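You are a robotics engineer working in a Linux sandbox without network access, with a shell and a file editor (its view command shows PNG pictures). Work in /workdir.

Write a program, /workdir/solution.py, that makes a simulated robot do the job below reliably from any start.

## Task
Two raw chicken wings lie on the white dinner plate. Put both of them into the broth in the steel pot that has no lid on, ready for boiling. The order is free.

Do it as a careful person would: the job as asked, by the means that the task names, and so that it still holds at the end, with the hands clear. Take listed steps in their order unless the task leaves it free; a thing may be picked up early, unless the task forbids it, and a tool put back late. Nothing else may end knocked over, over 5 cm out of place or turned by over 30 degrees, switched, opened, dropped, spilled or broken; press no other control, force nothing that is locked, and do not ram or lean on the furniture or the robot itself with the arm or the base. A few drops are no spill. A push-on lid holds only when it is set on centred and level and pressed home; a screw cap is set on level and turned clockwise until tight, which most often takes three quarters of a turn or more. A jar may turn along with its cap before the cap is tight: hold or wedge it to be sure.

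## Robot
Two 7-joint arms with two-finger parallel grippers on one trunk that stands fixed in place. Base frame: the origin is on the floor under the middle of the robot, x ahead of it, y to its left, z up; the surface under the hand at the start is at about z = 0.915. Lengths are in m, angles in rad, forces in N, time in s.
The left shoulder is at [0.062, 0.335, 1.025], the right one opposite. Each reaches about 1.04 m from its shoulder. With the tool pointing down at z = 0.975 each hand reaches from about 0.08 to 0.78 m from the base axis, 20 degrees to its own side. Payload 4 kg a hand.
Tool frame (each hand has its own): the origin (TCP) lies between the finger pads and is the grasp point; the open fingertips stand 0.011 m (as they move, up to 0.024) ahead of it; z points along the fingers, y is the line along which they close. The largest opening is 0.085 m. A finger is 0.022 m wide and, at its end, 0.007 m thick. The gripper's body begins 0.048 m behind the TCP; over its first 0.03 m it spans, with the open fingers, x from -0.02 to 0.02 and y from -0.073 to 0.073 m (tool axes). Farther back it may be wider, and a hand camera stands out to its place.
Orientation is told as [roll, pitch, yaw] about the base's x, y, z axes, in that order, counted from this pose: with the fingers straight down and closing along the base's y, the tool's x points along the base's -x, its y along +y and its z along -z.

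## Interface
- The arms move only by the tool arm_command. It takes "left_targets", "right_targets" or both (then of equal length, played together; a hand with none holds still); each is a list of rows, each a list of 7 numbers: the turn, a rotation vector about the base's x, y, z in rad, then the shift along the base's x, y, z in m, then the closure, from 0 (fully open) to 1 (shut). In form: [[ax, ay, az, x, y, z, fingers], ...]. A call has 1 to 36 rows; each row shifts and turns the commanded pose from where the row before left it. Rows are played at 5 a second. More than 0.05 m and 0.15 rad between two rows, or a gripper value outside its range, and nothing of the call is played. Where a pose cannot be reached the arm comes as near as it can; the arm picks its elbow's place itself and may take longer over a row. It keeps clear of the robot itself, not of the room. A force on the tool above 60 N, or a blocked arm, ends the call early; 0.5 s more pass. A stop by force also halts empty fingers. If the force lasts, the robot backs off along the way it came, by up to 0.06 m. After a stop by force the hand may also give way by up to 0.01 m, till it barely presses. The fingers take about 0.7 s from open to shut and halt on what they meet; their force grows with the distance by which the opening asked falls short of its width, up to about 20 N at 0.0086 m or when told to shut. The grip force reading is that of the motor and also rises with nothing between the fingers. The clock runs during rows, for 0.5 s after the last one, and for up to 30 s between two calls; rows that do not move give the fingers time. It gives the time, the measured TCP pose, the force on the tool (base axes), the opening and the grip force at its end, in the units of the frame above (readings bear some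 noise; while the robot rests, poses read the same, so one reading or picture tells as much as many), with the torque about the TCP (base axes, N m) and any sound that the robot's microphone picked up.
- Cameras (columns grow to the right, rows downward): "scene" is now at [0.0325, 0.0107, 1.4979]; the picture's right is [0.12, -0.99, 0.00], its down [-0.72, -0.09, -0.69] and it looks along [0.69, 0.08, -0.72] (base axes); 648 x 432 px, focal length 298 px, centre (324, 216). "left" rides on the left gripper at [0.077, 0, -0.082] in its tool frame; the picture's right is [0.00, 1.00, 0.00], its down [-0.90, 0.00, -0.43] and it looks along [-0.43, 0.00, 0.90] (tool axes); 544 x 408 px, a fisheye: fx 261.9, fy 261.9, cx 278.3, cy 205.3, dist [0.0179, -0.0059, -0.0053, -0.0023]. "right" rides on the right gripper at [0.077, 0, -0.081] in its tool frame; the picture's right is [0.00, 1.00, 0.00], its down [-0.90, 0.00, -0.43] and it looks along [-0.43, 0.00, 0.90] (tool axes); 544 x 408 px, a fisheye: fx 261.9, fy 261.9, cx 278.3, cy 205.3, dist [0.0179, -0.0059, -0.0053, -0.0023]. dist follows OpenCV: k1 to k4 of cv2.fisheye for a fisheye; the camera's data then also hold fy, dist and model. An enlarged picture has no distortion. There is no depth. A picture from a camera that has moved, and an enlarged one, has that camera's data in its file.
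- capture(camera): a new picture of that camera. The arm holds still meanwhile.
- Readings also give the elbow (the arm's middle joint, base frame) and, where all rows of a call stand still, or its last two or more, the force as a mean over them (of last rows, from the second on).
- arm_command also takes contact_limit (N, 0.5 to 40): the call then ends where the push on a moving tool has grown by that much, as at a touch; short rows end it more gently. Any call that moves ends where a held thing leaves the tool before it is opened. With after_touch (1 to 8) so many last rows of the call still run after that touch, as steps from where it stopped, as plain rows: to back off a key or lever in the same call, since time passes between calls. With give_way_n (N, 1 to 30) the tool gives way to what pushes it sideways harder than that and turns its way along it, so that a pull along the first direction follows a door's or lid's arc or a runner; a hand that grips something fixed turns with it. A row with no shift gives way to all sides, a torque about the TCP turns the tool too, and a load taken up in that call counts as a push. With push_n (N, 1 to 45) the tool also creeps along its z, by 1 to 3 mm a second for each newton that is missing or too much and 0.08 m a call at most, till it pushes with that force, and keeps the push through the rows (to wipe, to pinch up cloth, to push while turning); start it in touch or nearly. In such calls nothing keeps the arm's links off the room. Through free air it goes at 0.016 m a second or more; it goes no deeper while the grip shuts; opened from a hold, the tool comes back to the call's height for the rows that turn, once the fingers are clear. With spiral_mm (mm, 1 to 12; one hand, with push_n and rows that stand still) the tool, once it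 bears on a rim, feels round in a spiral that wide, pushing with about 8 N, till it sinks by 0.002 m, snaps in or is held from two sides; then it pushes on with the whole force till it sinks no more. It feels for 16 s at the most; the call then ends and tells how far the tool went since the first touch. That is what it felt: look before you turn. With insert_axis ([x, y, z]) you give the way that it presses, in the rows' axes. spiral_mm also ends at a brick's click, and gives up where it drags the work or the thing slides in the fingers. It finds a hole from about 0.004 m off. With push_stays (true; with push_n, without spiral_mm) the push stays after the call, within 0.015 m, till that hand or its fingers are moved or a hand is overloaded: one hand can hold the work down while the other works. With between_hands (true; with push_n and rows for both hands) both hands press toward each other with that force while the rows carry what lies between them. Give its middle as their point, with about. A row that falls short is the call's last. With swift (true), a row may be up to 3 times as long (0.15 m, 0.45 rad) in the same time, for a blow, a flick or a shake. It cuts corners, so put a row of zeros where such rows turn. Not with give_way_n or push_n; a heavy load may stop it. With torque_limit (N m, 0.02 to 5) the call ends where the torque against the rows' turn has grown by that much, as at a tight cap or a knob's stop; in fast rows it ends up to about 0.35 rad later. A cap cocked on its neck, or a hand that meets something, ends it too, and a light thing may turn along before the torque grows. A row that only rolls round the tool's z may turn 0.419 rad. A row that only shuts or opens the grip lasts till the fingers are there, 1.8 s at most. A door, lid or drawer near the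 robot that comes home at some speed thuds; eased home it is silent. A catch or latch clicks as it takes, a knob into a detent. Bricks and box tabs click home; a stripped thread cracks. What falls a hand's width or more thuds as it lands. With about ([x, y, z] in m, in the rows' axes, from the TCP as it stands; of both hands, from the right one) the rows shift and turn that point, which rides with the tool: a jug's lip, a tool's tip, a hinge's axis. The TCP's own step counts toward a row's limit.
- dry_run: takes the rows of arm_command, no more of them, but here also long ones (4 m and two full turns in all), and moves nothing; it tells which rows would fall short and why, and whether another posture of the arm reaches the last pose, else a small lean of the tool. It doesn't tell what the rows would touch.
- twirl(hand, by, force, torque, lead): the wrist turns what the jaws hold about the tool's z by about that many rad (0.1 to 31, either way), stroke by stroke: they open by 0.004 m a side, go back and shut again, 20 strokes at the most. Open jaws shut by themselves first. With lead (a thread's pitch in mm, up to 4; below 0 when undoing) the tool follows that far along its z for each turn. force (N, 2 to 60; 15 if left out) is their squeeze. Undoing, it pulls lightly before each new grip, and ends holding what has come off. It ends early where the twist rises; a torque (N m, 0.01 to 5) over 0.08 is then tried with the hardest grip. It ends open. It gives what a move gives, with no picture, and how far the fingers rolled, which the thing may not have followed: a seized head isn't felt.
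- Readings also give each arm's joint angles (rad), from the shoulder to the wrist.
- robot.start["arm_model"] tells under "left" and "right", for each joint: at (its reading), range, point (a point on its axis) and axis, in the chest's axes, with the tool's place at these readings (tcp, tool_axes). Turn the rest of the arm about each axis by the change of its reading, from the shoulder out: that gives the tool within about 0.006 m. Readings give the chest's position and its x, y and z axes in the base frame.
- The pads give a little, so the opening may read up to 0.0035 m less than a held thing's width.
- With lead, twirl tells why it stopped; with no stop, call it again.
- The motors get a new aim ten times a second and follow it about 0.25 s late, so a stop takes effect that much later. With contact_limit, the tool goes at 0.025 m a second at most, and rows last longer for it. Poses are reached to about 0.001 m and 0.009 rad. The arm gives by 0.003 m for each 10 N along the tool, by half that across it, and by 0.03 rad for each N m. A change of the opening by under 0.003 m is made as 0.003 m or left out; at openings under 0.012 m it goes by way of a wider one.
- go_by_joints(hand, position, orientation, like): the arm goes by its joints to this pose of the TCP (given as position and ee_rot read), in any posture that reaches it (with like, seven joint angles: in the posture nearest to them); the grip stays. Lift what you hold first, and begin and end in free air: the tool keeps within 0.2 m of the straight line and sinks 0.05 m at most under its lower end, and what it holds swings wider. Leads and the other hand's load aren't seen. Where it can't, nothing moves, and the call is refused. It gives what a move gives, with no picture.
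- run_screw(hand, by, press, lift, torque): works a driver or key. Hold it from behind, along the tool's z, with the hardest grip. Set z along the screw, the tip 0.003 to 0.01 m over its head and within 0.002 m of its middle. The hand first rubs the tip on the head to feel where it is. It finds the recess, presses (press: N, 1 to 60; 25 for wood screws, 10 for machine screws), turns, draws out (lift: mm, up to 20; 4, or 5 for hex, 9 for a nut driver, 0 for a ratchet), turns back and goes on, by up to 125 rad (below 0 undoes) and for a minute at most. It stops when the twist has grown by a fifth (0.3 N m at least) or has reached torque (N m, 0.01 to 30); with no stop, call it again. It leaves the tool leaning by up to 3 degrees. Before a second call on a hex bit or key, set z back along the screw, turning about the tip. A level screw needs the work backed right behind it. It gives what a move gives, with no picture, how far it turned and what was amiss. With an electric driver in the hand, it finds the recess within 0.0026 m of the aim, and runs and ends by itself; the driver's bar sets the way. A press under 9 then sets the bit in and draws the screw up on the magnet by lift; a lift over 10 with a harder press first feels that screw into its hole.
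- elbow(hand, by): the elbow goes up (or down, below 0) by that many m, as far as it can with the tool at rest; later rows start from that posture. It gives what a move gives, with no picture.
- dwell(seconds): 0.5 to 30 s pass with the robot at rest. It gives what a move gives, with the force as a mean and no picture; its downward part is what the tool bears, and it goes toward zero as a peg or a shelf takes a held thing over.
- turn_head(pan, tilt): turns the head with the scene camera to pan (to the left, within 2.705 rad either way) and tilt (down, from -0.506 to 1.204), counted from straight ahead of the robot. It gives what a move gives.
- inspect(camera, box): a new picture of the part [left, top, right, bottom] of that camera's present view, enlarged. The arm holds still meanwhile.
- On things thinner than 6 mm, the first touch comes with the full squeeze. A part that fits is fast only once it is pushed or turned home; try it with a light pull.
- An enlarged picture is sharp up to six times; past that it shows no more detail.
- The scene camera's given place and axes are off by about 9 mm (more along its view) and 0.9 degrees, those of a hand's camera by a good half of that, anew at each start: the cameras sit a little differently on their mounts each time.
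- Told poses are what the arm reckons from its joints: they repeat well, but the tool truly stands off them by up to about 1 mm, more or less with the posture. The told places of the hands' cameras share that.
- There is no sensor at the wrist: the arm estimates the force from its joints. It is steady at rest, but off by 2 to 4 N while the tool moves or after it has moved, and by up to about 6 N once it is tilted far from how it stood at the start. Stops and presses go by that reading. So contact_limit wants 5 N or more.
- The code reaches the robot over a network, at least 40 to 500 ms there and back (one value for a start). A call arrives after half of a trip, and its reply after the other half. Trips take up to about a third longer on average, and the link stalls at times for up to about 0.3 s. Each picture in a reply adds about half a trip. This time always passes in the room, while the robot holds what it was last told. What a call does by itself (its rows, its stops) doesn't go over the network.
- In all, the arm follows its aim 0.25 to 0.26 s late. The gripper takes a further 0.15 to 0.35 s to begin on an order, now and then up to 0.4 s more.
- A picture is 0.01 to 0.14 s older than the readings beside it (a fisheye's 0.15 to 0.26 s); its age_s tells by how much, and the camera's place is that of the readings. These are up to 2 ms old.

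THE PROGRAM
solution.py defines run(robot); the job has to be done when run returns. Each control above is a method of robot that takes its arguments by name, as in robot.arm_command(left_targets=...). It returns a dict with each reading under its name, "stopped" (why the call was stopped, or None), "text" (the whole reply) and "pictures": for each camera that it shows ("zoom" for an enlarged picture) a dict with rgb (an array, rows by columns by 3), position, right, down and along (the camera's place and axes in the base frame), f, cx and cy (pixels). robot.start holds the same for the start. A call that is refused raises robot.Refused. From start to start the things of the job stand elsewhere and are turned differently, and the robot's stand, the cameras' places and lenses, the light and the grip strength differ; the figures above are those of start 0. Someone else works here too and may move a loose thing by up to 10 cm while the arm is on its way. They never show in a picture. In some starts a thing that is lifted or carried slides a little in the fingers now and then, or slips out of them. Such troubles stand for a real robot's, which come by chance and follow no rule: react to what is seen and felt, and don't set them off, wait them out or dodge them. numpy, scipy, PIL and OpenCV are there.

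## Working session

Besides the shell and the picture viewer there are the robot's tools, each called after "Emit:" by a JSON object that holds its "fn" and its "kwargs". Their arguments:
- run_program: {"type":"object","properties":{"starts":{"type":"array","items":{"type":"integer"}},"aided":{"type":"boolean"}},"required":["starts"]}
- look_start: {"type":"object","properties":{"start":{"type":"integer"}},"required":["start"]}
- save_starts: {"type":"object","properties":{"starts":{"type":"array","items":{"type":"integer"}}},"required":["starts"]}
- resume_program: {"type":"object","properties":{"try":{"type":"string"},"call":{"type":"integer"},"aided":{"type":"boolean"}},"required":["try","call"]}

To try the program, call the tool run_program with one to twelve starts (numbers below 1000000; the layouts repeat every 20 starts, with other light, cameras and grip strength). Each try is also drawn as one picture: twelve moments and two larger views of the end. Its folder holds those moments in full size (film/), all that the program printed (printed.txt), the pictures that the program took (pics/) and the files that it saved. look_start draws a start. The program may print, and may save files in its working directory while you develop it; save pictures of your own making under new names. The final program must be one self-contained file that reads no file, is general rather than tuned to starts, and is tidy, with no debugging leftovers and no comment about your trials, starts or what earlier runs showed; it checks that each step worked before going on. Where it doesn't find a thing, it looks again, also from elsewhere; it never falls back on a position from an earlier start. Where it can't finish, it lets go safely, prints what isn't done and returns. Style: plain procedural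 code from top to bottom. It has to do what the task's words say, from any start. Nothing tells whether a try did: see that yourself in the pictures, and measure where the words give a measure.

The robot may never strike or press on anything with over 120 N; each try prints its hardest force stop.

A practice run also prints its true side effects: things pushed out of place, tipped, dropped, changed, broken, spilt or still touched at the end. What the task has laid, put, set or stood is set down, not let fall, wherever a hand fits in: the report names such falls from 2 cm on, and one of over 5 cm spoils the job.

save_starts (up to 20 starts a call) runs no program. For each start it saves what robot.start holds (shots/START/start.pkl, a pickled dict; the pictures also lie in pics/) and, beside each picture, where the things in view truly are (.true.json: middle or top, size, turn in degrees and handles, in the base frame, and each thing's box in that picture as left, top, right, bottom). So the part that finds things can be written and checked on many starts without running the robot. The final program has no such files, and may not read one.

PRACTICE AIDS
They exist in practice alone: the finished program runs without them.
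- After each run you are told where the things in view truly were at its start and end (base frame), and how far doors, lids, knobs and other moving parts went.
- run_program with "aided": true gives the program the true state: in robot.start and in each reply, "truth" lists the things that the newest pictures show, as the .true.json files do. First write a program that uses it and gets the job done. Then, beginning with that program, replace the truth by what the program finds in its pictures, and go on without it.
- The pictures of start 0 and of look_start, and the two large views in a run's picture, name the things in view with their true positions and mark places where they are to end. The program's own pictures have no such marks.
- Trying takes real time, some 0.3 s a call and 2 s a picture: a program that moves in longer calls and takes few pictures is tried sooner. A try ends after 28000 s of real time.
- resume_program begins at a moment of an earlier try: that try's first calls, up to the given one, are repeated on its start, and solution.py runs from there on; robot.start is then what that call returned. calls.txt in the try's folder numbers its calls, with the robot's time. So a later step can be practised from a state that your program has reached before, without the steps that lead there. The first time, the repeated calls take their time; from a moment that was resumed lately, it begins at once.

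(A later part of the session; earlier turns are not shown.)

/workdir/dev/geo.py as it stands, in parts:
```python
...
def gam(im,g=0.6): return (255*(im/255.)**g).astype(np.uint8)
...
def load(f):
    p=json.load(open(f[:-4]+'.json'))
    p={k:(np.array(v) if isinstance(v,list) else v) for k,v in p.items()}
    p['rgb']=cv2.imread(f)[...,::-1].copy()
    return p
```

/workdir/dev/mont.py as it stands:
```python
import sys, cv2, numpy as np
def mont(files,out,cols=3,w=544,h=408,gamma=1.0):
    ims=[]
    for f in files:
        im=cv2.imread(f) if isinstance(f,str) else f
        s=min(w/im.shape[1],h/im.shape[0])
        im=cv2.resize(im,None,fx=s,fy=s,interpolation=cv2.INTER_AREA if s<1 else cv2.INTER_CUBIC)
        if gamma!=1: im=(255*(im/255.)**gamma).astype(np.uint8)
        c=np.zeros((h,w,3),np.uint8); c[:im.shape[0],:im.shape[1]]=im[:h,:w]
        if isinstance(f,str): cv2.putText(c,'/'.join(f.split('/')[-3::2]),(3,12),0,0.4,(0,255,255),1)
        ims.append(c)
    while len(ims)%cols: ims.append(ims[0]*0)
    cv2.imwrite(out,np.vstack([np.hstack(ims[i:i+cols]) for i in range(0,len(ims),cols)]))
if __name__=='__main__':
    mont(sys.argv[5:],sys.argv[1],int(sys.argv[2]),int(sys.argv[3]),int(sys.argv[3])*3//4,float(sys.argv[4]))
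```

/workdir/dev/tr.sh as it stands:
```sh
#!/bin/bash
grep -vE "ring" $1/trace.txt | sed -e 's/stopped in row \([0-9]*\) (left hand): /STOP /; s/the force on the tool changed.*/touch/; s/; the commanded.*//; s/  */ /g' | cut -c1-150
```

```bash
cd /workdir && python3 dev/summ.py 011 | cut -c1-900; dev/tr.sh runs/011_start31 | awk '/TEST/{n++} n==2' | sed -n 4,60p
```

```text
011_start27 237.8 pot[] g(0.329,-0.103)>(0.326,-0.101) slide t42.5 z0.972 (0.0284, 15.8)->(0.0281, 12.6) TEST drop at 0.45 [ 0.474 -0.033  1.2  ] heard', 'thud')] pot[] g(0.415,-0.118)>(0.415,-0.117) touch0.948 pot[43] Not done
011_start28 422.5 pot[] g(0.327,-0.052)>(0.326,-0.054) TEST drop at 0.52 [0.493 0.022 1.199] heard', 'thud')] pot[] g(0.417,-0.067)>(0.414,-0.069) touch0.95 pot[41] g(0.472,0.023)>(0.478,0.032)>(0.47,0.024)>(0.475,0.034) touch0.97 g(0.474,0.022)>(0.474,0.034) touch0.97 g(0.486,0.019)>(0.486,0.026)>(0.483,0.013)>(0.477,0.022)>(0.486,0.012)>(0.49,0.02)>(0.487,0.006)>(0.485,0.066) touch0.957 g(0.353,-0.066)>(0.352,-0.067) TEST drop at 0.5 [0.502 0.014 1.199] heard', 'thud')] pot[42] g(0.451,0.006)>(0.444,-0.)>(0.358,-0.062)>(0.362,-0.068) touch0.948 pot[85] Both win
011_start29 269.8 pot[] g(0.327,0.)>(0.327,-0.002) TEST drop at 0.56 [0.507 0.079 1.2  ] heard', 'thud')] pot[] g(0.417,-0.019)>(0.415,-0.021) touch0.949 pot[41] g(0.513,0.033)>(0.516,0.031) touch0.981 g(0.515,0.031)>(0.513,0.028) SLIP t147.0 [0.514, 0.027, 0.969] g(0.524,0.035)>(0.524,0.036) touch0.968 g(0.376,-0.031)>(0.377,-0.038) TEST drop at 0.34 [0.468 0.022 1.201] heard', 'thud')] pot[42] g(0.343,-0.073)>(0.341,-0.074) touch0.947 pot[49, 40] Both win
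011_start30 428.3 pot[] g(0.326,-0.106)>(0.324,-0.104) TEST drop at 0.5 [ 0.487 -0.03   1.2  ] heard', 'thud')] pot[] g(0.415,-0.117)>(0.413,-0.119) touch0.95 pot[50] g(0.491,-0.015)>(0.491,-0.013)>(0.481,-0.023)>(0.483,-0.026)>(0.48,-0.024)>(0.482,-0.033)>(0.484,-0.032)>(0.478,-0.02)>(0.481,-0.024)>(0.481,-0.038) touch0.96 g(0.483,-0.037)>(0.483,-0.013)>(0.482,-0.036)>(0.481,-0.013)>(0.482,-0.036)>(0.483,-0.013) SLIP t274.7 [0.473, -0.004, 0.983] g(0.476,-0.006)>(0.474,0.006) SLIP t298.8 [0.436, 0.038, 1.032] g(0.439,0.066)>(0.438,0.073)>(0.354,-0.111)>(0.357,-0.113) TEST drop at 0.5 [ 0.504 -0.034  1.2  ] heard', 'thud')] pot[50] g(0.485,-0.031)>(0.486,-0.029)>(0.498,-0.05)>(0.506,-0.055)>(0.503,-0.045)>(0.502,-0.037) slide t412.7 z0.965 (0.0533, 10.7)->(0.0509, 4.2) SLIP t413.7 [0.493, -0.041, 0.966] Not done
011_start31 337.6 pot[] g(0.327,-0.051)>(0.325,-0.052) TEST drop at 0.33 [ 0.432 -0.004  1.199] heard', 'thud')] pot[] g(0.407,-0.085)>(0.403,-0.078) touch0.949 pot[43] g(0.438,0.01)>(0.423,-0.01) TEST drop at 0.46 [0.512 0.022 1.199] heard', 'thud')] pot[43] g(0.489,0.017)>(0.483,0.019)>(0.508,0.003)>(0.512,0.005)>(0.493,0.032)>(0.51,0.005)>(0.506,-0.016)>(0.507,-0.011)>(0.507,-0.016)>(0.507,-0.008)>(0.494,0.013)>(0.493,0.011)>(0.357,-0.063)>(0.352,-0.065) touch0.951 pot[41, 43] Both win
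011_start32 363.2 pot[] g(0.325,0.001)>(0.325,-0.003) TEST drop at 0.49 [0.483 0.068 1.2  ] heard', 'thud')] pot[] g(0.414,-0.02)>(0.413,-0.017) touch0.951 pot[50] g(0.525,0.028)>(0.521,0.025) touch0.976 g(0.521,0.032)>(0.522,0.032) touch0.974 g(0.539,0.053)>(0.526,0.025)>(0.335,-0.001)>(0.355,-0.018) slide t196.2 z0.967 (0.0436, 13.4)->(0.0452, 9.7) TEST drop at 0.52 [0.509 0.066 1.2  ] heard', 'thud')] pot[48] g(0.509,0.041)>(0.509,0.045)>(0.511,0.067)>(0.511,0.073)>(0.51,0.068)>(0.512,0.071)>(0.509,0.071)>(0.512,0.074)>(0.515,0.063)>(0.512,0.072)>(0.505,0.067)>(0.506,0.065)>(0.506,0.064)>(0.506,0.065) Not done
131.5 move [ 0.647 0.093 1.2 2.752 0.34 -0.137] [-0.3, -1.3, 0.4] 0.085 0.0853 0.0 
 in pot [(array([0.694, 0.116]), 43)]
134.5 move [ 0.335 -0.041 1.15 2.211 -0.001 -0.003] [1.3, -0.4, 0.9] 0.085 0.0853 0.0 
 blob [ 0.496 -0.005] 39 0.08 [-0.21, 0.25, 0.16]
 grasp 7.93 [ 0.489 0.017 0.967 2.443 0.533 -0.275] 0.04 0.0535
136.5 move [ 0.466 0.021 1.16 2.449 0.002 -0.004] [-0.4, -1.0, -0.4] 0.085 0.0853 0.1 
 blob [ 0.498 -0.005] 43 0.083 [-0.31, 0.24, 0.17]
 grasp 8.23 [0.483 0.019 0.969 2.88 0.572 0.181] 0.037 0.051
140.1 move [0.429 0.001 1.051 2.878 0.568 0.19 ] [-1.2, -1.6, 1.0] 0.051 0.0513 0.2 
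141.1 move [0.448 0.008 1.022 2.885 0.572 0.178] [-1.6, -1.7, 1.1] 0.051 0.0513 0.0 
 blob [ 0.496 -0.005] 40 0.082 [-0.29, 0.25, 0.14]
144.5 move [0.483 0.018 0.97 2.878 0.573 0.174] [-0.7, -1.3, 2.3] 0.051 0.0513 0.0 
145.7 fingers [0.483 0.017 0.969 2.875 0.574 0.181] [-1.5, -0.4, 0.6] 0.0296 0.0292 0.6 
146.9 fingers [0.483 0.017 0.969 2.875 0.574 0.181] [-1.5, -0.5, 0.8] 0.0184 0.0184 0.2 
148.3 fingers [0.483 0.017 0.969 2.875 0.574 0.181] [-1.3, -0.3, 1.1] 0.0069 0.0073 0.0 
149.9 fingers [0.483 0.018 0.969 2.875 0.576 0.181] [-2.4, -0.1, 0.3] 0.051 0.0508 0.0 
151.5 move [0.429 0.001 1.051 2.88 0.569 0.179] [-1.2, -0.9, -0.1] 0.051 0.0508 0.0 
153.7 move [ 0.339 -0.038 1.15 2.217 0.003 -0.004] [1.0, -0.9, 0.6] 0.085 0.0848 0.2 
 blob [0.506 0.012] 36 0.08 [-0.4, 0.26, 0.2]
 grasp 7.58 [ 0.508 0.003 0.963 2.618 0.744 -0.294] 0.071 0.084
156.3 move [ 0.472 0.032 1.159 2.618 -0.01 -0.003] [0.4, -0.6, -0.3] 0.085 0.0848 0.0 
 blob [0.511 0.014] 36 0.08 [-0.37, 0.26, 0.22]
 grasp 7.25 [ 0.512 0.005 0.966 2.531 0.744 -0.294] 0.071 0.084
160.8 move [ 0.445 0.031 1.035 2.535 0.747 -0.287] [-0.9, -0.8, -2.1] 0.084 0.0848 0.0 
162.1 move [ 0.469 0.022 1.011 2.526 0.743 -0.293] [-1.1, 0.4, -1.3] 0.084 0.0848 0.0 
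 blob [0.506 0.019] 26 0.071 [-0.67, 0.26, 0.2]
165.8 move [ 0.512 0.006 0.966 2.53 0.745 -0.299] [-1.7, 0.2, -2.1] 0.084 0.0848 0.1 
167.2 fingers [ 0.512 0.006 0.966 2.53 0.745 -0.299] [-1.7, 0.2, -2.1] 0.0568 0.0567 0.2 
168.4 fingers [ 0.512 0.006 0.966 2.53 0.745 -0.299] [-1.7, 0.3, -2.0] 0.0453 0.0456 0.0 
169.6 fingers [ 0.512 0.006 0.966 2.53 0.745 -0.299] [-1.7, 0.3, -2.0] 0.0336 0.0335 0.1 
170.8 fingers [ 0.512 0.006 0.966 2.53 0.745 -0.299] [-1.8, 0.3, -2.0] 0.022 0.0216 0.1 
172.0 fingers [ 0.512 0.006 0.966 2.53 0.745 -0.299] [-1.8, 0.2, -2.0] 0.0104 0.0108 0.1 
174.0 fingers [ 0.512 0.006 0.966 2.53 0.745 -0.299] [-1.7, 0.2, -2.0] 0.084 0.0845 0.0 
176.3 move [ 0.446 0.032 1.036 2.529 0.745 -0.301] [-0.7, -1.3, -1.7] 0.084 0.0845 0.0 
178.9 move [ 0.337 -0.038 1.15 2.218 0.004 0.003] [0.3, -0.1, -0.9] 0.085 0.0845 0.0 
 blob [0.506 0.011] 36 0.08 [-0.4, 0.26, 0.2]
 grasp 7.56 [ 0.493 0.032 0.963 2.356 0.514 -0.31 ] 0.045 0.061
182.1 move [ 0.478 0.039 1.16 2.351 -0.004 -0.001] [-1.4, -0.2, 0.1] 0.085 0.0845 0.1 
 blob [0.51 0.012] 36 0.08 [-0.43, 0.27, 0.24]
 grasp 6.5 [ 0.51 0.005 0.963 2.618 0.743 -0.296] 0.072 0.084
187.6 move [ 0.444 0.032 1.032 2.625 0.748 -0.29 ] [-0.9, -0.9, -1.8] 0.084 0.0845 0.0 
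188.6 move [ 0.467 0.022 1.008 2.617 0.747 -0.297] [-0.4, -0.7, -2.5] 0.084 0.0845 0.0 
 blob [0.505 0.02 ] 25 0.068 [-0.68, 0.27, 0.21]
192.2 move [ 0.511 0.005 0.963 2.618 0.74 -0.297] [-0.6, -0.3, -1.6] 0.084 0.0845 0.0 
193.4 fingers [ 0.511 0.005 0.963 2.618 0.74 -0.297] [-0.8, -0.4, -1.6] 0.0576 0.0572 0.1 
194.6 fingers [ 0.511 0.005 0.963 2.618 0.74 -0.297] [-0.8, -0.3, -1.6] 0.046 0.0464 0.0 
196.0 fingers [ 0.511 0.005 0.963 2.618 0.74 -0.297] [-0.9, -0.4, -1.5] 0.0343 0.0343 0.0 
201.6 fingers [ 0.511 0.005 0.964 2.618 0.74 -0.297] [-0.3, -0.6, -1.1] 0.0226 0.0224 0.6 
203.5 fingers [ 0.51 0.005 0.963 2.619 0.742 -0.296] [0.1, 0.2, -0.3] 0.0114 0.0151 0.0 
205.3 fingers [ 0.51 0.005 0.962 2.618 0.734 -0.297] [-1.1, -1.1, -0.1] 0.084 0.084 0.1 
206.9 move [ 0.444 0.031 1.033 2.618 0.747 -0.299] [1.3, 0.4, -1.3] 0.084 0.084 0.0 
209.6 move [ 0.338 -0.04 1.15 2.211 0.001 0.001] [1.2, 1.7, 0.0] 0.085 0.084 0.0 
 blob [0.501 0.001] 31 0.083 [-0.24, 0.24, 0.17]
 grasp 8.3 [ 0.506 -0.016 0.965 4.625 0.157 0.579] 0.047 0.063
215.5 move [ 0.498 -0.039 1.161 4.629 0.092 -0.08 ] [0.1, -0.8, -0.5] 0.085 0.084 0.1 
 blob [0.502 0.004] 31 0.084 [-0.22, 0.25, 0.18]
 grasp 8.42 [ 0.507 -0.011 0.965 4.625 0.168 0.576] 0.053 0.069
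```

View /workdir/runs/011_start31/film.png

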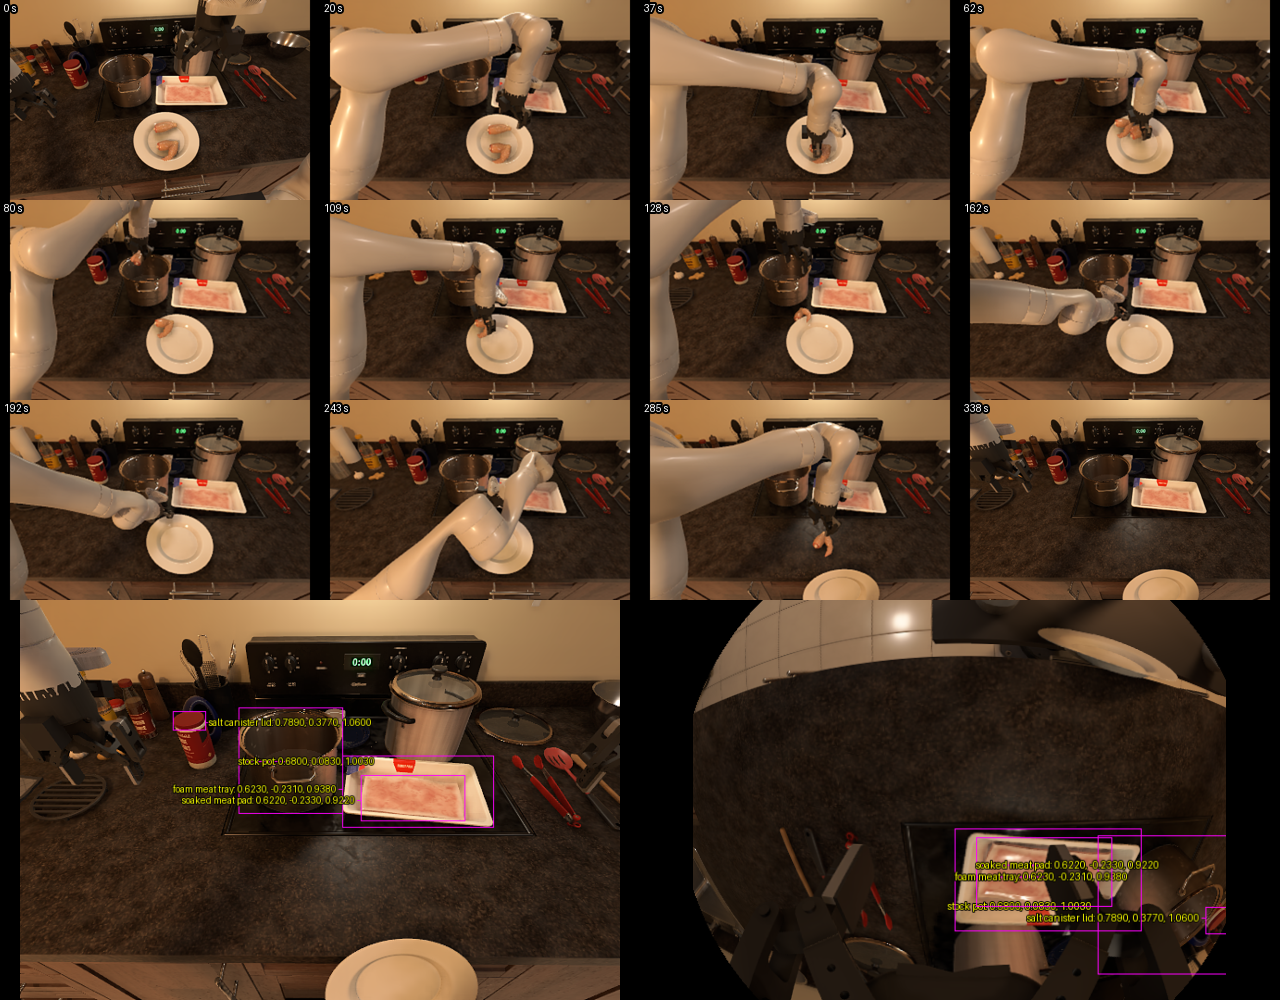

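```bash
cd /workdir && dev/tr.sh runs/011_start31 | awk '$1+0>250 || on{on=1;print}' | head -26; cat > dev/last.py <<'E'
import pickle,sys,numpy as np,cv2
sys.path.insert(0,'dev')
from mont import mont
from geo import gam
L=pickle.load(open(sys.argv[1]+'/log.pkl','rb'))
ims=[]
for i in map(int,sys.argv[2:]):
    im=gam(L[i][0]['rgb'][...,::-1].copy(),0.7); cv2.putText(im,f'{i} {L[i][2].round(2)}',(3,14),0,0.5,(0,255,255),1); ims.append(im)
mont(ims,'dev/o.png',3,544,408)
E
python3 dev/last.py runs/011_start31 -13 -12 -11 -10 -9 -8
```

```text
251.6 move [ 0.491 -0.057 1.041 4.626 0.178 0.568] [-0.1, 0.7, 0.3] 0.068 0.0683 0.1 [('left hand out of reach, approached as far as the arm can', 'ro
256.4 move [ 0.333 -0.037 1.151 2.212 -0.001 -0.003] [0.4, -1.1, -0.8] 0.085 0.0853 0.0 
 blob [0.494 0.013] 23 0.082 [-0.39, 0.27, 0.19]
 grasp 9.63 [0.494 0.013 0.944 1.309 0.245 0.548] 0.04 0.056
259.2 move [ 0.505 0.051 1.16 1.311 -0.001 -0.002] [-0.4, -0.4, -0.3] 0.085 0.0853 0.0 
 blob [0.494 0.011] 25 0.081 [-0.22, 0.26, 0.2]
 grasp 9.38 [0.493 0.011 0.942 1.134 0.161 0.366] 0.044 0.06
262.3 move [ 0.478 -0.024 1.034 1.131 0.166 0.373] [-1.1, -0.4, 2.0] 0.06 0.0605 0.1 
263.3 move [ 0.482 -0.012 1.002 1.132 0.167 0.361] [-1.5, -0.8, 1.0] 0.06 0.0605 0.0 
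 blob [0.495 0.013] 25 0.088 [-0.45, 0.25, 0.17]
266.9 move [0.493 0.012 0.942 1.137 0.156 0.364] [-1.1, -2.3, 2.0] 0.06 0.0605 0.1 
268.9 fingers [0.494 0.011 0.942 1.137 0.156 0.364] [-0.9, -0.9, 3.4] 0.0352 0.0375 4.3 
270.6 fingers [0.493 0.011 0.943 1.138 0.159 0.365] [-1.1, -1.3, 4.0] 0.0274 0.0327 12.2 
272.8 move [0.489 0.002 0.964 1.136 0.153 0.366] [0.5, 1.3, -2.1] 0.0274 0.0321 12.0 
274.4 move [ 0.478 -0.024 1.033 1.137 0.152 0.368] [-0.6, 0.5, -3.8] 0.0274 0.0321 12.4 
277.0 move [ 0.358 -0.073 1.041 2.206 0.004 0.002] [2.1, -1.0, -0.2] 0.0274 0.0321 12.0 
281.4 move [ 0.358 -0.074 0.947 2.206 0.003 0.002] [0.2, -0.8, 4.5] 0.0274 0.0321 12.3 
283.6 fingers [ 0.358 -0.074 0.948 2.206 0.002 0.004] [0.4, 0.4, 1.8] 0.0571 0.0572 0.0 
285.2 move [ 0.357 -0.072 1.037 2.212 -0.002 -0.001] [0.1, -1.6, -0.7] 0.0571 0.0572 0.1 
286.6 move [ 0.335 -0.04 1.15 2.212 -0. -0.003] [0.6, -0.2, -0.9] 0.085 0.0853 0.0 
288.0 move [ 0.333 -0.042 1.219 2.203 0.035 -0.048] [1.2, -1.0, -1.1] 0.085 0.0853 0.1 
290.0 move [ 0.487 0.028 1.2 2.526 0.066 -0.045] [-0.1, -1.4, -0.5] 0.085 0.0853 0.1 
 blob [ 0.36 -0.087] 48 0.088 [-0.14, 0.24, 0.19]
 blob [0.572 0.193] 18 0.131 [-0.69, 0.29, 0.43]
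 grasp 8.66 [ 0.357 -0.063 0.946 2.531 0. 0. ] 0.044 0.0535
293.1 move [ 0.328 -0.064 1.072 2.529 -0.003 -0.004] [0.2, 0.0, 1.1] 0.085 0.0853 0.0 
```

View /workdir/dev/o.png

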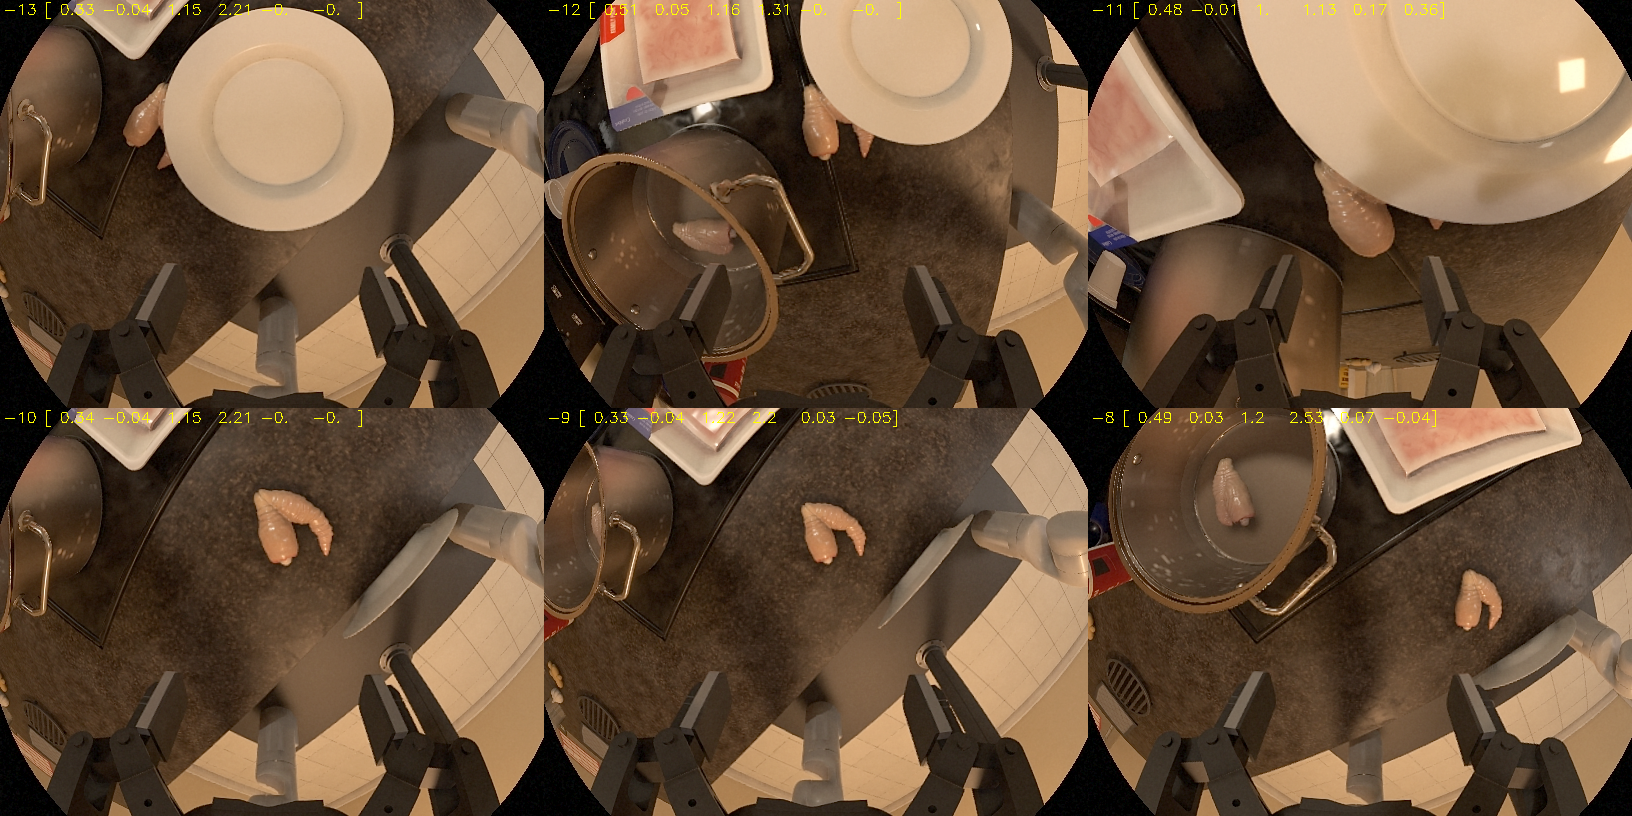

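```bash
cd /workdir && cat dev/build.sh && cat dev/t_drop.py && cat -n dev/main.py | sed -n 1,360p
```

```text
#!/bin/bash
# dev build: keeps the #DEV lines and sends their prints to trace.txt;  final build: strips them
cd /workdir
if [ "$1" = final ]; then
python3 - <<'PY'
import re
s=''.join(l for l in open('dev/main.py') if not l.rstrip().endswith('#DEV'))
open('solution.py','w').write(re.sub(r'\n{4,}','\n\n\n',s))
PY
else
python3 - "$@" <<'PY'
import sys
s=open('dev/main.py').read()
s=s.replace('LOG = []  #DEV','''LOG = []
import builtins
TR = open("trace.txt", "w")
def print(*a):
    builtins.print(*a, file=TR, flush=True)
    if isinstance(a[0], str) and not a[0].startswith(" "): builtins.print(*a)''')
for f in sys.argv[1:]: s+='\n'+open(f).read()
open('solution.py','w').write(s)
PY
fi
python3 -m py_compile solution.py
import os
_rng = np.random.default_rng(int.from_bytes(os.urandom(4), "little"))
_look, _todo = look_at_pot, {"n": 0}
def look_at_pot(robot, rig):
    if holding(rig) and _todo.get("last") != len(rig["in_pot"]) > -1 and _todo["n"] < 2 and (_todo["n"] == 0 or len(rig["in_pot"])):
        _todo["n"] += 1
        t = _rng.uniform(0.3, 0.56)
        here = pose_now(rig)
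        outward = unit(bearing(rig["hand"], rig["pot"]))
        goal = reaching(rig, rig["pot"] - 0.035 * outward, TRAVEL_Z, lean=0.35 * outward)
        top = reaching(rig, here[:2], TRAVEL_Z, here[3])
        move(robot, rig, [top, top + t * (goal - top)])
        print("TEST drop at", round(t, 2), pose_now(rig)[:3].round(3))
        o = rig["opening"]
        set_fingers(robot, rig, 0.08)
        set_fingers(robot, rig, o)
        return None
    return _look(robot, rig)
     1	"""Put the two chicken wings from the dinner plate into the broth of the open pot.
     2	
     3	A pose is [x, y, z, yaw, lean_x, lean_y]: the TCP, the turn about the fingers, and the angle
     4	by which the fingers point away from straight down, toward the base's x and y.
     5	"""
     6	import cv2
     7	import numpy as np
     8	from scipy import ndimage
     9	from scipy.spatial.transform import Rotation
    10	import pickle  #DEV
    11	LOG = []  #DEV
    12	np.set_printoptions(suppress=True, linewidth=200)  #DEV
    13	
    14	# Sizes of the things (m); heights are in the base frame.
    15	COUNTER_Z = 0.915
    16	PLATE_R, PLATE_Z = 0.134, 0.939
    17	PLATE_PROFILE = ([0.070, 0.090, PLATE_R, PLATE_R + 0.001], [0.922, 0.936, 0.940, COUNTER_Z])
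    18	POT_INNER_R, POT_OUTER_R, POT_HANDLE_R = 0.113, 0.128, 0.165
    19	POT_FLOOR_Z, POT_RIM_Z = 0.922, 1.090
    20	WING_Z = 0.938
    21	WING_AREA = 0.0040
    22	
    23	# The robot.
    24	SIDE = {"left": 1, "right": -1}
    25	UPPER_ARM, FOREARM, WRIST_TO_TCP = 0.420, 0.314, 0.310
    26	FULL_OPENING = 0.085
    27	FINGER_WIDTH, FINGER_THICKNESS = 0.022, 0.007
    28	ELBOW_UP = [0.0, 0.1, 0.0, 1.1, 0.0, 1.9, 0.0]
    29	TRAVEL_Z = 1.20
    30	GRIP_FORCE = 13.0
    31	MOST_ROUNDS = 16
    32	
    33	# Outer points of knuckles, hand camera, rear box, wrist module and wrist, in tool axes.
    34	HAND_POINTS = np.array(
    35	    [(x, s * y, z) for s in (1, -1) for x, y, z in [
    36	        (0.02, 0.062, -0.02), (-0.02, 0.062, -0.02), (0.02, 0.075, -0.05), (-0.02, 0.075, -0.05),
    37	        (0.02, 0.075, -0.09), (-0.02, 0.075, -0.09), (0.092, 0.018, -0.065), (0.107, 0.018, -0.09),
    38	        (-0.062, 0.02, -0.06), (-0.062, 0.02, -0.10), (0.085, 0.045, -0.12), (0.085, 0.045, -0.15)]]
    39	    + [(0.045 * np.cos(a), 0.045 * np.sin(a), z)
    40	       for a in np.arange(8) * np.pi / 4 for z in (-0.12, -0.16, -0.20, -0.24)])
    41	
    42	
    43	# ---------------------------------------------------------------- geometry
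    44	
    45	def unit(angle):
    46	    return np.array([np.cos(angle), np.sin(angle)])
    47	
    48	
    49	def norm(vectors):
    50	    return np.linalg.norm(vectors, axis=-1)
    51	
    52	
    53	def shoulder(hand):
    54	    return np.array([0.06, 0.33 * SIDE[hand], 1.025])
    55	
    56	
    57	def bearing(hand, place):
    58	    """Direction from the shoulder to a place."""
    59	    dx, dy = np.asarray(place)[:2] - shoulder(hand)[:2]
    60	    return np.arctan2(dy, dx)
    61	
    62	
    63	def turn_of(pose):
    64	    return Rotation.from_rotvec([pose[5], -pose[4], 0]) * Rotation.from_euler("z", pose[3])
    65	
    66	
    67	def to_base(pose, points):
    68	    """Points given in tool axes, in the base frame."""
    69	    return pose[:3] + turn_of(pose).apply(np.asarray(points) * [-1, 1, -1])
    70	
    71	
    72	def pose_now(rig):
    73	    hand, state = rig["hand"], rig["state"]
    74	    position = np.array(state[hand + "_position"])
    75	    turn = Rotation.from_euler("xyz", state[hand + "_ee_rot"])
    76	    along = turn.apply([0, 0, -1])
    77	    lean = along[:2] / np.sinc(np.arccos(min(1.0, -along[2])) / np.pi)
    78	    yaw = (Rotation.from_rotvec([lean[1], -lean[0], 0]).inv() * turn).as_rotvec()[2]
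    79	    outward = bearing(hand, position)
    80	    return np.r_[position, outward + (yaw - outward) % (2 * np.pi), lean]
    81	
    82	
    83	def reaching(rig, xy, z, yaw=None, lean=(0.0, 0.0)):
    84	    """The pose at a place, leaning outward as much more as the arm needs to get there.
    85	    Without a yaw the hand camera is on the far side."""
    86	    outward = bearing(rig["hand"], xy)
    87	    pose = np.r_[xy, z, outward + np.pi if yaw is None else yaw, lean]
    88	    for _ in range(45):
    89	        span = to_base(pose, [0, 0, -WRIST_TO_TCP]) - shoulder(rig["hand"])
    90	        length = norm(span)
    91	        if length < 0.70:
    92	            inner = np.arccos((FOREARM ** 2 + length ** 2 - UPPER_ARM ** 2) / (2 * FOREARM * length))
    93	            bend = np.arcsin(span[2] / length) - inner + np.pi / 2 - pose[4:] @ unit(outward)
    94	            if bend < 1.9:
    95	                break
    96	        pose[4:] += 0.02 * unit(outward)
    97	    return pose
    98	
    99	
   100	def fingertips(opening):
   101	    """Corners of the two fingertips in tool axes; they stand out farther as they close."""
   102	    ahead = 0.024 - 1.8 * opening ** 2
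   103	    return np.array([(x, s * (opening / 2 + y), ahead) for s in (1, -1)
   104	                     for x in (-FINGER_WIDTH / 2, FINGER_WIDTH / 2) for y in (0, FINGER_THICKNESS)])
   105	
   106	
   107	def room_beside_pot(rig, pose):
   108	    """How far the hand stays from the outside of the pot, wherever its handles point."""
   109	    points = to_base(pose, np.r_[HAND_POINTS, fingertips(FULL_OPENING)])
   110	    radius = np.where(points[:, 2] > POT_RIM_Z - 0.06, POT_HANDLE_R, POT_OUTER_R)
   111	    return np.maximum(norm(points[:, :2] - rig["pot"]) - radius, points[:, 2] - POT_RIM_Z).min()
   112	
   113	
   114	# ---------------------------------------------------------------- motion
   115	
   116	def move(robot, rig, poses, step=0.035, **options):
   117	    """Go through the poses with the present finger order. Tells whether the last was reached."""
   118	    at, rows = pose_now(rig), []
   119	    closure = float(np.clip(1 - rig["opening"] / FULL_OPENING, 0, 1))
   120	    for goal in poses:
   121	        count = int(np.ceil(max(norm((goal - at)[:3]) / step, norm((goal - at)[3:]) / 0.12, 1)))
   122	        change = (goal - at) / count
   123	        for _ in range(count):
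   124	            turn = (turn_of(at + change) * turn_of(at).inv()).as_rotvec()
   125	            rows.append([*turn.tolist(), *change[:3].tolist(), closure])
   126	            at = at + change
   127	    for first in range(0, len(rows), 36):
   128	        targets = {rig["hand"] + "_targets": rows[first:first + 36]}
   129	        rig["state"] = robot.arm_command(**targets, **options)
   130	        note(rig, "move")  #DEV
   131	        if rig["state"]["stopped"] or "out of reach" in rig["state"]["text"]:
   132	            return False
   133	    return norm(pose_now(rig)[:3] - at[:3]) < 0.01
   134	
   135	
   136	def set_fingers(robot, rig, opening):
   137	    rig["opening"] = float(np.clip(opening, 0, FULL_OPENING))
   138	    row = [0, 0, 0, 0, 0, 0, 1 - rig["opening"] / FULL_OPENING]
   139	    rig["state"] = robot.arm_command(**{rig["hand"] + "_targets": [row]})
   140	    note(rig, "fingers")  #DEV
   141	
   142	
   143	def travel(robot, rig, goal):
   144	    """Go to a pose in free air: straight if that is well clear of the pot, else over it."""
   145	    here = pose_now(rig)
   146	    line = [here + t * (goal - here) for t in np.linspace(0, 1, 15)]
   147	    least = np.clip(min(room_beside_pot(rig, here), room_beside_pot(rig, goal)) - 0.003, 0, 0.03)
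   148	    if min(room_beside_pot(rig, pose) for pose in line) >= least:
   149	        return move(robot, rig, [goal])
   150	    above = [reaching(rig, pose[:2], max(pose[2], TRAVEL_Z), pose[3], pose[4:]) for pose in (here, goal)]
   151	    return move(robot, rig, above + [goal])
   152	
   153	
   154	def park(robot, rig, hand):
   155	    """Bring a hand up and out to its side, out of the head camera's view."""
   156	    shift = np.array([0.34, 0.40 * SIDE[hand], 1.22]) - rig["state"][hand + "_position"]
   157	    count = int(norm(shift) / 0.035) + 1
   158	    row = [0, 0, 0, *(shift / count).tolist(), 0]
   159	    rig["state"] = robot.arm_command(**{hand + "_targets": [row] * count})
   160	
   161	
   162	def grip_reading(rig):
   163	    return rig["state"][rig["hand"] + "_opening"], rig["state"][rig["hand"] + "_finger_force"]
   164	
   165	
   166	def holding(rig):
   167	    opening, force = grip_reading(rig)
   168	    return opening > 0.012 and force > 2.5
   169	
   170	
   171	def squeeze(robot, rig):
   172	    """Close on soft meat step by step until the grip is firm. Tells whether something is held."""
   173	    for _ in range(8):
   174	        opening, force = grip_reading(rig)
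   175	        if force > 0.8 * GRIP_FORCE or rig["opening"] < 0.013:
   176	            break
   177	        set_fingers(robot, rig, rig["opening"] - max(0.003, 0.0009 * (GRIP_FORCE - force)))
   178	    return holding(rig)
   179	
   180	
   181	# ---------------------------------------------------------------- pictures
   182	
   183	def camera_axes(picture):
   184	    return np.array([picture["right"], picture["down"], picture["along"]])
   185	
   186	
   187	def corrected(picture, error):
   188	    """A hand camera's picture with its mounting error (shift in its axes, roll) taken out."""
   189	    axes = camera_axes(picture)
   190	    right, down, _ = Rotation.from_rotvec([0, 0, error[3]]).as_matrix() @ axes
   191	    return dict(picture, position=picture["position"] + error[:3] @ axes, right=right, down=down)
   192	
   193	
   194	def hand_picture(robot, rig):
   195	    LOG.append(robot.capture(camera=rig["hand"])["pictures"][rig["hand"]]); LOG[-1] = (LOG[-1], dict(rig, state=None), pose_now(rig)); return corrected(LOG[-1][0], rig["camera_error"])  #DEV
   196	    picture = robot.capture(camera=rig["hand"])["pictures"][rig["hand"]]
   197	    return corrected(picture, rig["camera_error"])
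   198	
   199	
   200	def project(picture, points):
   201	    """Column, row and depth at which points of the base frame show."""
   202	    x, y, z = np.moveaxis((points - picture["position"]) @ camera_axes(picture).T, -1, 0)
   203	    if picture.get("model") == "fisheye":
   204	        radius = np.hypot(x, y) + 1e-9
   205	        angle = np.arctan2(radius, z)
   206	        scale = angle * np.polyval([*picture["dist"][::-1], 1], angle ** 2) / radius
   207	    else:
   208	        scale = 1 / np.maximum(z, 1e-3)
   209	    return (picture["cx"] + picture["f"] * x * scale,
   210	            picture["cy"] + picture.get("fy", picture["f"]) * y * scale, z)
   211	
   212	
   213	def top_view(picture, centre, half, z, pitch):
   214	    """The picture laid onto the level plane at height z: colours, places and what is in view."""
   215	    steps = np.arange(-round(half / pitch), round(half / pitch) + 1) * pitch
   216	    xy = np.dstack(np.meshgrid(centre[0] + steps, centre[1] + steps, indexing="ij"))
   217	    col, row, depth = project(picture, np.dstack([xy, np.full(xy.shape[:2], z)]))
   218	    height, width = picture["rgb"].shape[:2]
   219	    seen = (depth > 0.02) & (col > 1) & (col < width - 2) & (row > 1) & (row < height - 2)
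   220	    rgb = cv2.remap(picture["rgb"].astype(np.float32), col.astype(np.float32), row.astype(np.float32),
   221	                    cv2.INTER_LINEAR)
   222	    return rgb, xy, seen
   223	
   224	
   225	def disc(radius):
   226	    return cv2.getStructuringElement(cv2.MORPH_ELLIPSE, (2 * round(radius) + 1,) * 2)
   227	
   228	
   229	def find_rings(picture, centre, half, z, radii, pitch):
   230	    """Level circles with edges between the two radii, best first: (score, centre, colour inside)."""
   231	    rgb, xy, seen = top_view(picture, centre, half, z, pitch)
   232	    along_x, along_y = np.gradient(cv2.GaussianBlur(np.log(rgb.mean(2) + 10), (0, 0), 1.0))
   233	    edges = (along_x + 1j * along_y) ** 2
   234	    edges *= ndimage.binary_erosion(seen, iterations=3) / (np.abs(edges) + 0.03 ** 2)
   235	    steps = np.arange(-int(radii[1] / pitch) - 1, int(radii[1] / pitch) + 2) * pitch
   236	    offset = steps[:, None] + 1j * steps
   237	    ring = ((abs(offset) >= radii[0]) & (abs(offset) <= radii[1])) * np.exp(2j * np.angle(offset))
   238	    ring /= np.abs(ring).sum()
   239	    score = sum(cv2.filter2D(part(edges), -1, part(ring), borderType=cv2.BORDER_CONSTANT)
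   240	                for part in (np.real, np.imag))
   241	    rings = []
   242	    for peak in map(tuple, np.argwhere((score == ndimage.maximum_filter(score, 31)) & (score > 0.2))):
   243	        inside = seen & (abs(norm(xy - xy[peak]) - 0.7 * radii[0]) < 0.2 * radii[0])
   244	        if inside.any():
   245	            rings.append((score[peak], xy[peak], np.median(rgb[inside], axis=0)))
   246	    return sorted(rings, key=lambda found: -found[0])
   247	
   248	
   249	def find_plate(picture, centre, half, pitch):
   250	    """Centre and colour of the bright round plate, or None."""
   251	    radii = (PLATE_R - 2 * pitch, PLATE_R + 2 * pitch)
   252	    for score, xy, colour in find_rings(picture, centre, half, PLATE_Z, radii, pitch):
   253	        print("   plate ring", round(score, 2), xy.round(3), colour.round())  #DEV
   254	        if score > 0.4 and colour.mean() > 1.5 * np.percentile(picture["rgb"], 35):
   255	            return xy, colour
   256	    return None
   257	
   258	
   259	def find_pot(picture, centre, half, pitch, white):
   260	    """Centre of the open pot's rim, or None. It is dark inside, where a lid would be light."""
   261	    for score, xy, colour in find_rings(picture, centre, half, POT_RIM_Z, (POT_INNER_R, POT_OUTER_R + 0.001), pitch):
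   262	        print("   pot ring", round(score, 2), xy.round(3), round(colour.mean() / white.mean(), 2))  #DEV
   263	        if score > 0.28 and colour.mean() < 0.45 * white.mean():
   264	            return xy
   265	    return None
   266	
   267	
   268	def fit_camera_error(picture, pose, opening):
   269	    """The hand camera's mounting error, from the outline of the dark fingertips against the plate,
   270	    and how well that outline fits (1 at best)."""
   271	    inner, outer, edge = opening / 2, opening / 2 + FINGER_THICKNESS, FINGER_WIDTH / 2
   272	    tip = fingertips(opening)[0, 2]
   273	    outline = [((edge, inner, tip), (-edge, inner, tip), (0, -0.7, 0.4)),
   274	               ((edge, inner, tip), (edge, outer, tip), (0.5, 0, 0.7)),
   275	               ((edge, outer, tip), (edge, outer, tip - 0.012), (0, 0.8, 0))]
   276	    points = np.concatenate([np.linspace(start, end, 8)[1:-1] for start, end, _ in outline])
   277	    outward = np.repeat([direction for _, _, direction in outline], 6, axis=0)
   278	    points, outward = (np.r_[half, half * [1, -1, 1]] for half in (points, outward))
   279	    red = cv2.GaussianBlur(picture["rgb"][..., 0].astype(np.float32), (0, 0), 0.7)
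   280	    bright = np.clip((red / np.percentile(red, 90) - 0.3) / 0.4, 0, 1)
   281	    best = np.zeros(4)
   282	    for step, count, rolls, margin in ((0.0015, 15, (0,), 0.002), (0.0005, 6, np.arange(-6, 7) * 0.005, 0.001)):
   283	        shifts = best[:3] + (np.indices([2 * count + 1] * 3).reshape(3, -1).T - count) * step
   284	        best_contrast = -np.inf
   285	        for roll in rolls:
   286	            rolled = corrected(picture, np.array([0, 0, 0, roll]))
   287	            values = []
   288	            for side in (margin, -margin):
   289	                samples = to_base(pose, points + side * outward) - (shifts @ camera_axes(picture))[:, None]
   290	                col, row, _ = project(rolled, samples)
   291	                values.append(ndimage.map_coordinates(bright, [row, col], order=1))
   292	            contrast = (values[0] - values[1]).mean(1)
   293	            if contrast.max() > best_contrast:
   294	                best, best_contrast = np.r_[shifts[contrast.argmax()], roll], contrast.max()
   295	    print("   camera", (best * 1000).round(1), round(best_contrast, 2))  #DEV
   296	    return best, best_contrast
   297	
   298	
   299	def patches(mask, pitch, least_area):
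   300	    """The connected parts of a mask that are large enough."""
   301	    labels, count = ndimage.label(mask)
   302	    sizes = np.bincount(labels.ravel())
   303	    return [labels == k for k in range(1, count + 1) if sizes[k] * pitch ** 2 >= least_area]
   304	
   305	
   306	def find_wings(picture, rig, centre, half):
   307	    """The places that each wing outside the pot covers. Against the plate's white, skin is redder
   308	    than the counter and yellower than the pink pad in the meat tray."""
   309	    pitch = 0.001
   310	    rgb, xy, seen = top_view(picture, centre, half, WING_Z, pitch)
   311	    red, green, blue = np.moveaxis(np.log((cv2.GaussianBlur(rgb, (0, 0), 1.2) + 3) / (rig["white"] + 3)), -1, 0)
   312	    redness, yellowness = red - green, cv2.GaussianBlur(green - blue, (0, 0), 3)
   313	    for z in np.linspace(WING_Z, POT_RIM_Z, 8):
   314	        share = (z - WING_Z) / (picture["position"][2] - WING_Z)
   315	        seen &= norm(xy + share * (picture["position"][:2] - xy) - rig["pot"]) > POT_INNER_R + 0.004
   316	    skin = seen & (red > -1.0) & (redness > np.where(red > -0.6, 0.11, 0.19)) & (redness < 0.6)
   317	    skin &= (yellowness > 0.05) | (norm(xy - rig["plate"]) < PLATE_R)
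   318	    skin = cv2.morphologyEx(skin.astype(np.uint8), cv2.MORPH_CLOSE, disc(0.002 / pitch))
   319	    skin = cv2.morphologyEx(ndimage.binary_fill_holes(skin).astype(np.uint8), cv2.MORPH_OPEN, disc(0.004 / pitch))
   320	    wings = []
   321	    for patch in patches(skin, pitch, 0.45 * WING_AREA):
   322	        length = max(cv2.minAreaRect(xy[patch].astype(np.float32))[1])
   323	        print("   blob", xy[patch].mean(0).round(3), round(patch.sum() / 100), round(length, 3), [round(float(np.median(a[patch])), 2) for a in (red, redness, yellowness)])  #DEV
   324	        sized = patch.sum() * pitch ** 2 < 2.7 * WING_AREA and length < 0.24
   325	        coloured = (np.median(red[patch]) > -0.7 and 0.08 < np.median(yellowness[patch]) < 0.32
   326	                    and np.median(redness[patch]) > 0.155 and np.percentile(redness[patch], 85) < 0.5)
   327	        if sized and coloured:
   328	            wings.append(xy[patch])
   329	    return wings
   330	
   331	
   332	def find_wings_in_pot(picture, pot):
   333	    """The places that wings cover in the broth, where they are lighter and pinker than the floor."""
   334	    pitch = 0.002
   335	    rgb, xy, _ = top_view(picture, pot, 0.14, WING_Z, pitch)
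   336	    floor = norm(xy - pot) < POT_INNER_R - 0.005
   337	    red, green, blue = np.moveaxis(np.log(cv2.GaussianBlur(rgb, (0, 0), 1.3) + 3), -1, 0)
   338	    pink = red - 2 * green + blue
   339	    lighter = cv2.morphologyEx(np.ascontiguousarray(red), cv2.MORPH_TOPHAT, disc(0.03 / pitch))
   340	    flesh = floor & (lighter + 4 * (pink - np.percentile(pink[floor], 35)) > 0.42)
   341	    flesh = cv2.morphologyEx(flesh.astype(np.uint8), cv2.MORPH_OPEN, disc(0.005 / pitch))
   342	    wings = [xy[patch] - pot for patch in patches(flesh, pitch, 0.3 * WING_AREA)]
   343	    count = sum(2 if len(wing) * pitch ** 2 > 1.45 * WING_AREA else 1 for wing in wings)
   344	    print("   in pot", [((p.mean(0) + pot).round(3), round(len(p) * 0.04)) for p in wings])  #DEV
   345	    return np.concatenate(wings + [np.zeros((0, 2))]), count
   346	
   347	
   348	# ---------------------------------------------------------------- planning
   349	
   350	def support_height(rig, xy):
   351	    return np.interp(norm(xy - rig["plate"]), *PLATE_PROFILE)
   352	
   353	
   354	def in_well(rig, place):
   355	    """Whether a place is within the plate's flat rim."""
   356	    return norm(place[:2] - rig["plate"]) < 0.10
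   357	
   358	
   359	def lowered(rig, pose, opening, width):
   360	    """The pose at the height where the closing fingertips just clear the plate or the counter."""
```

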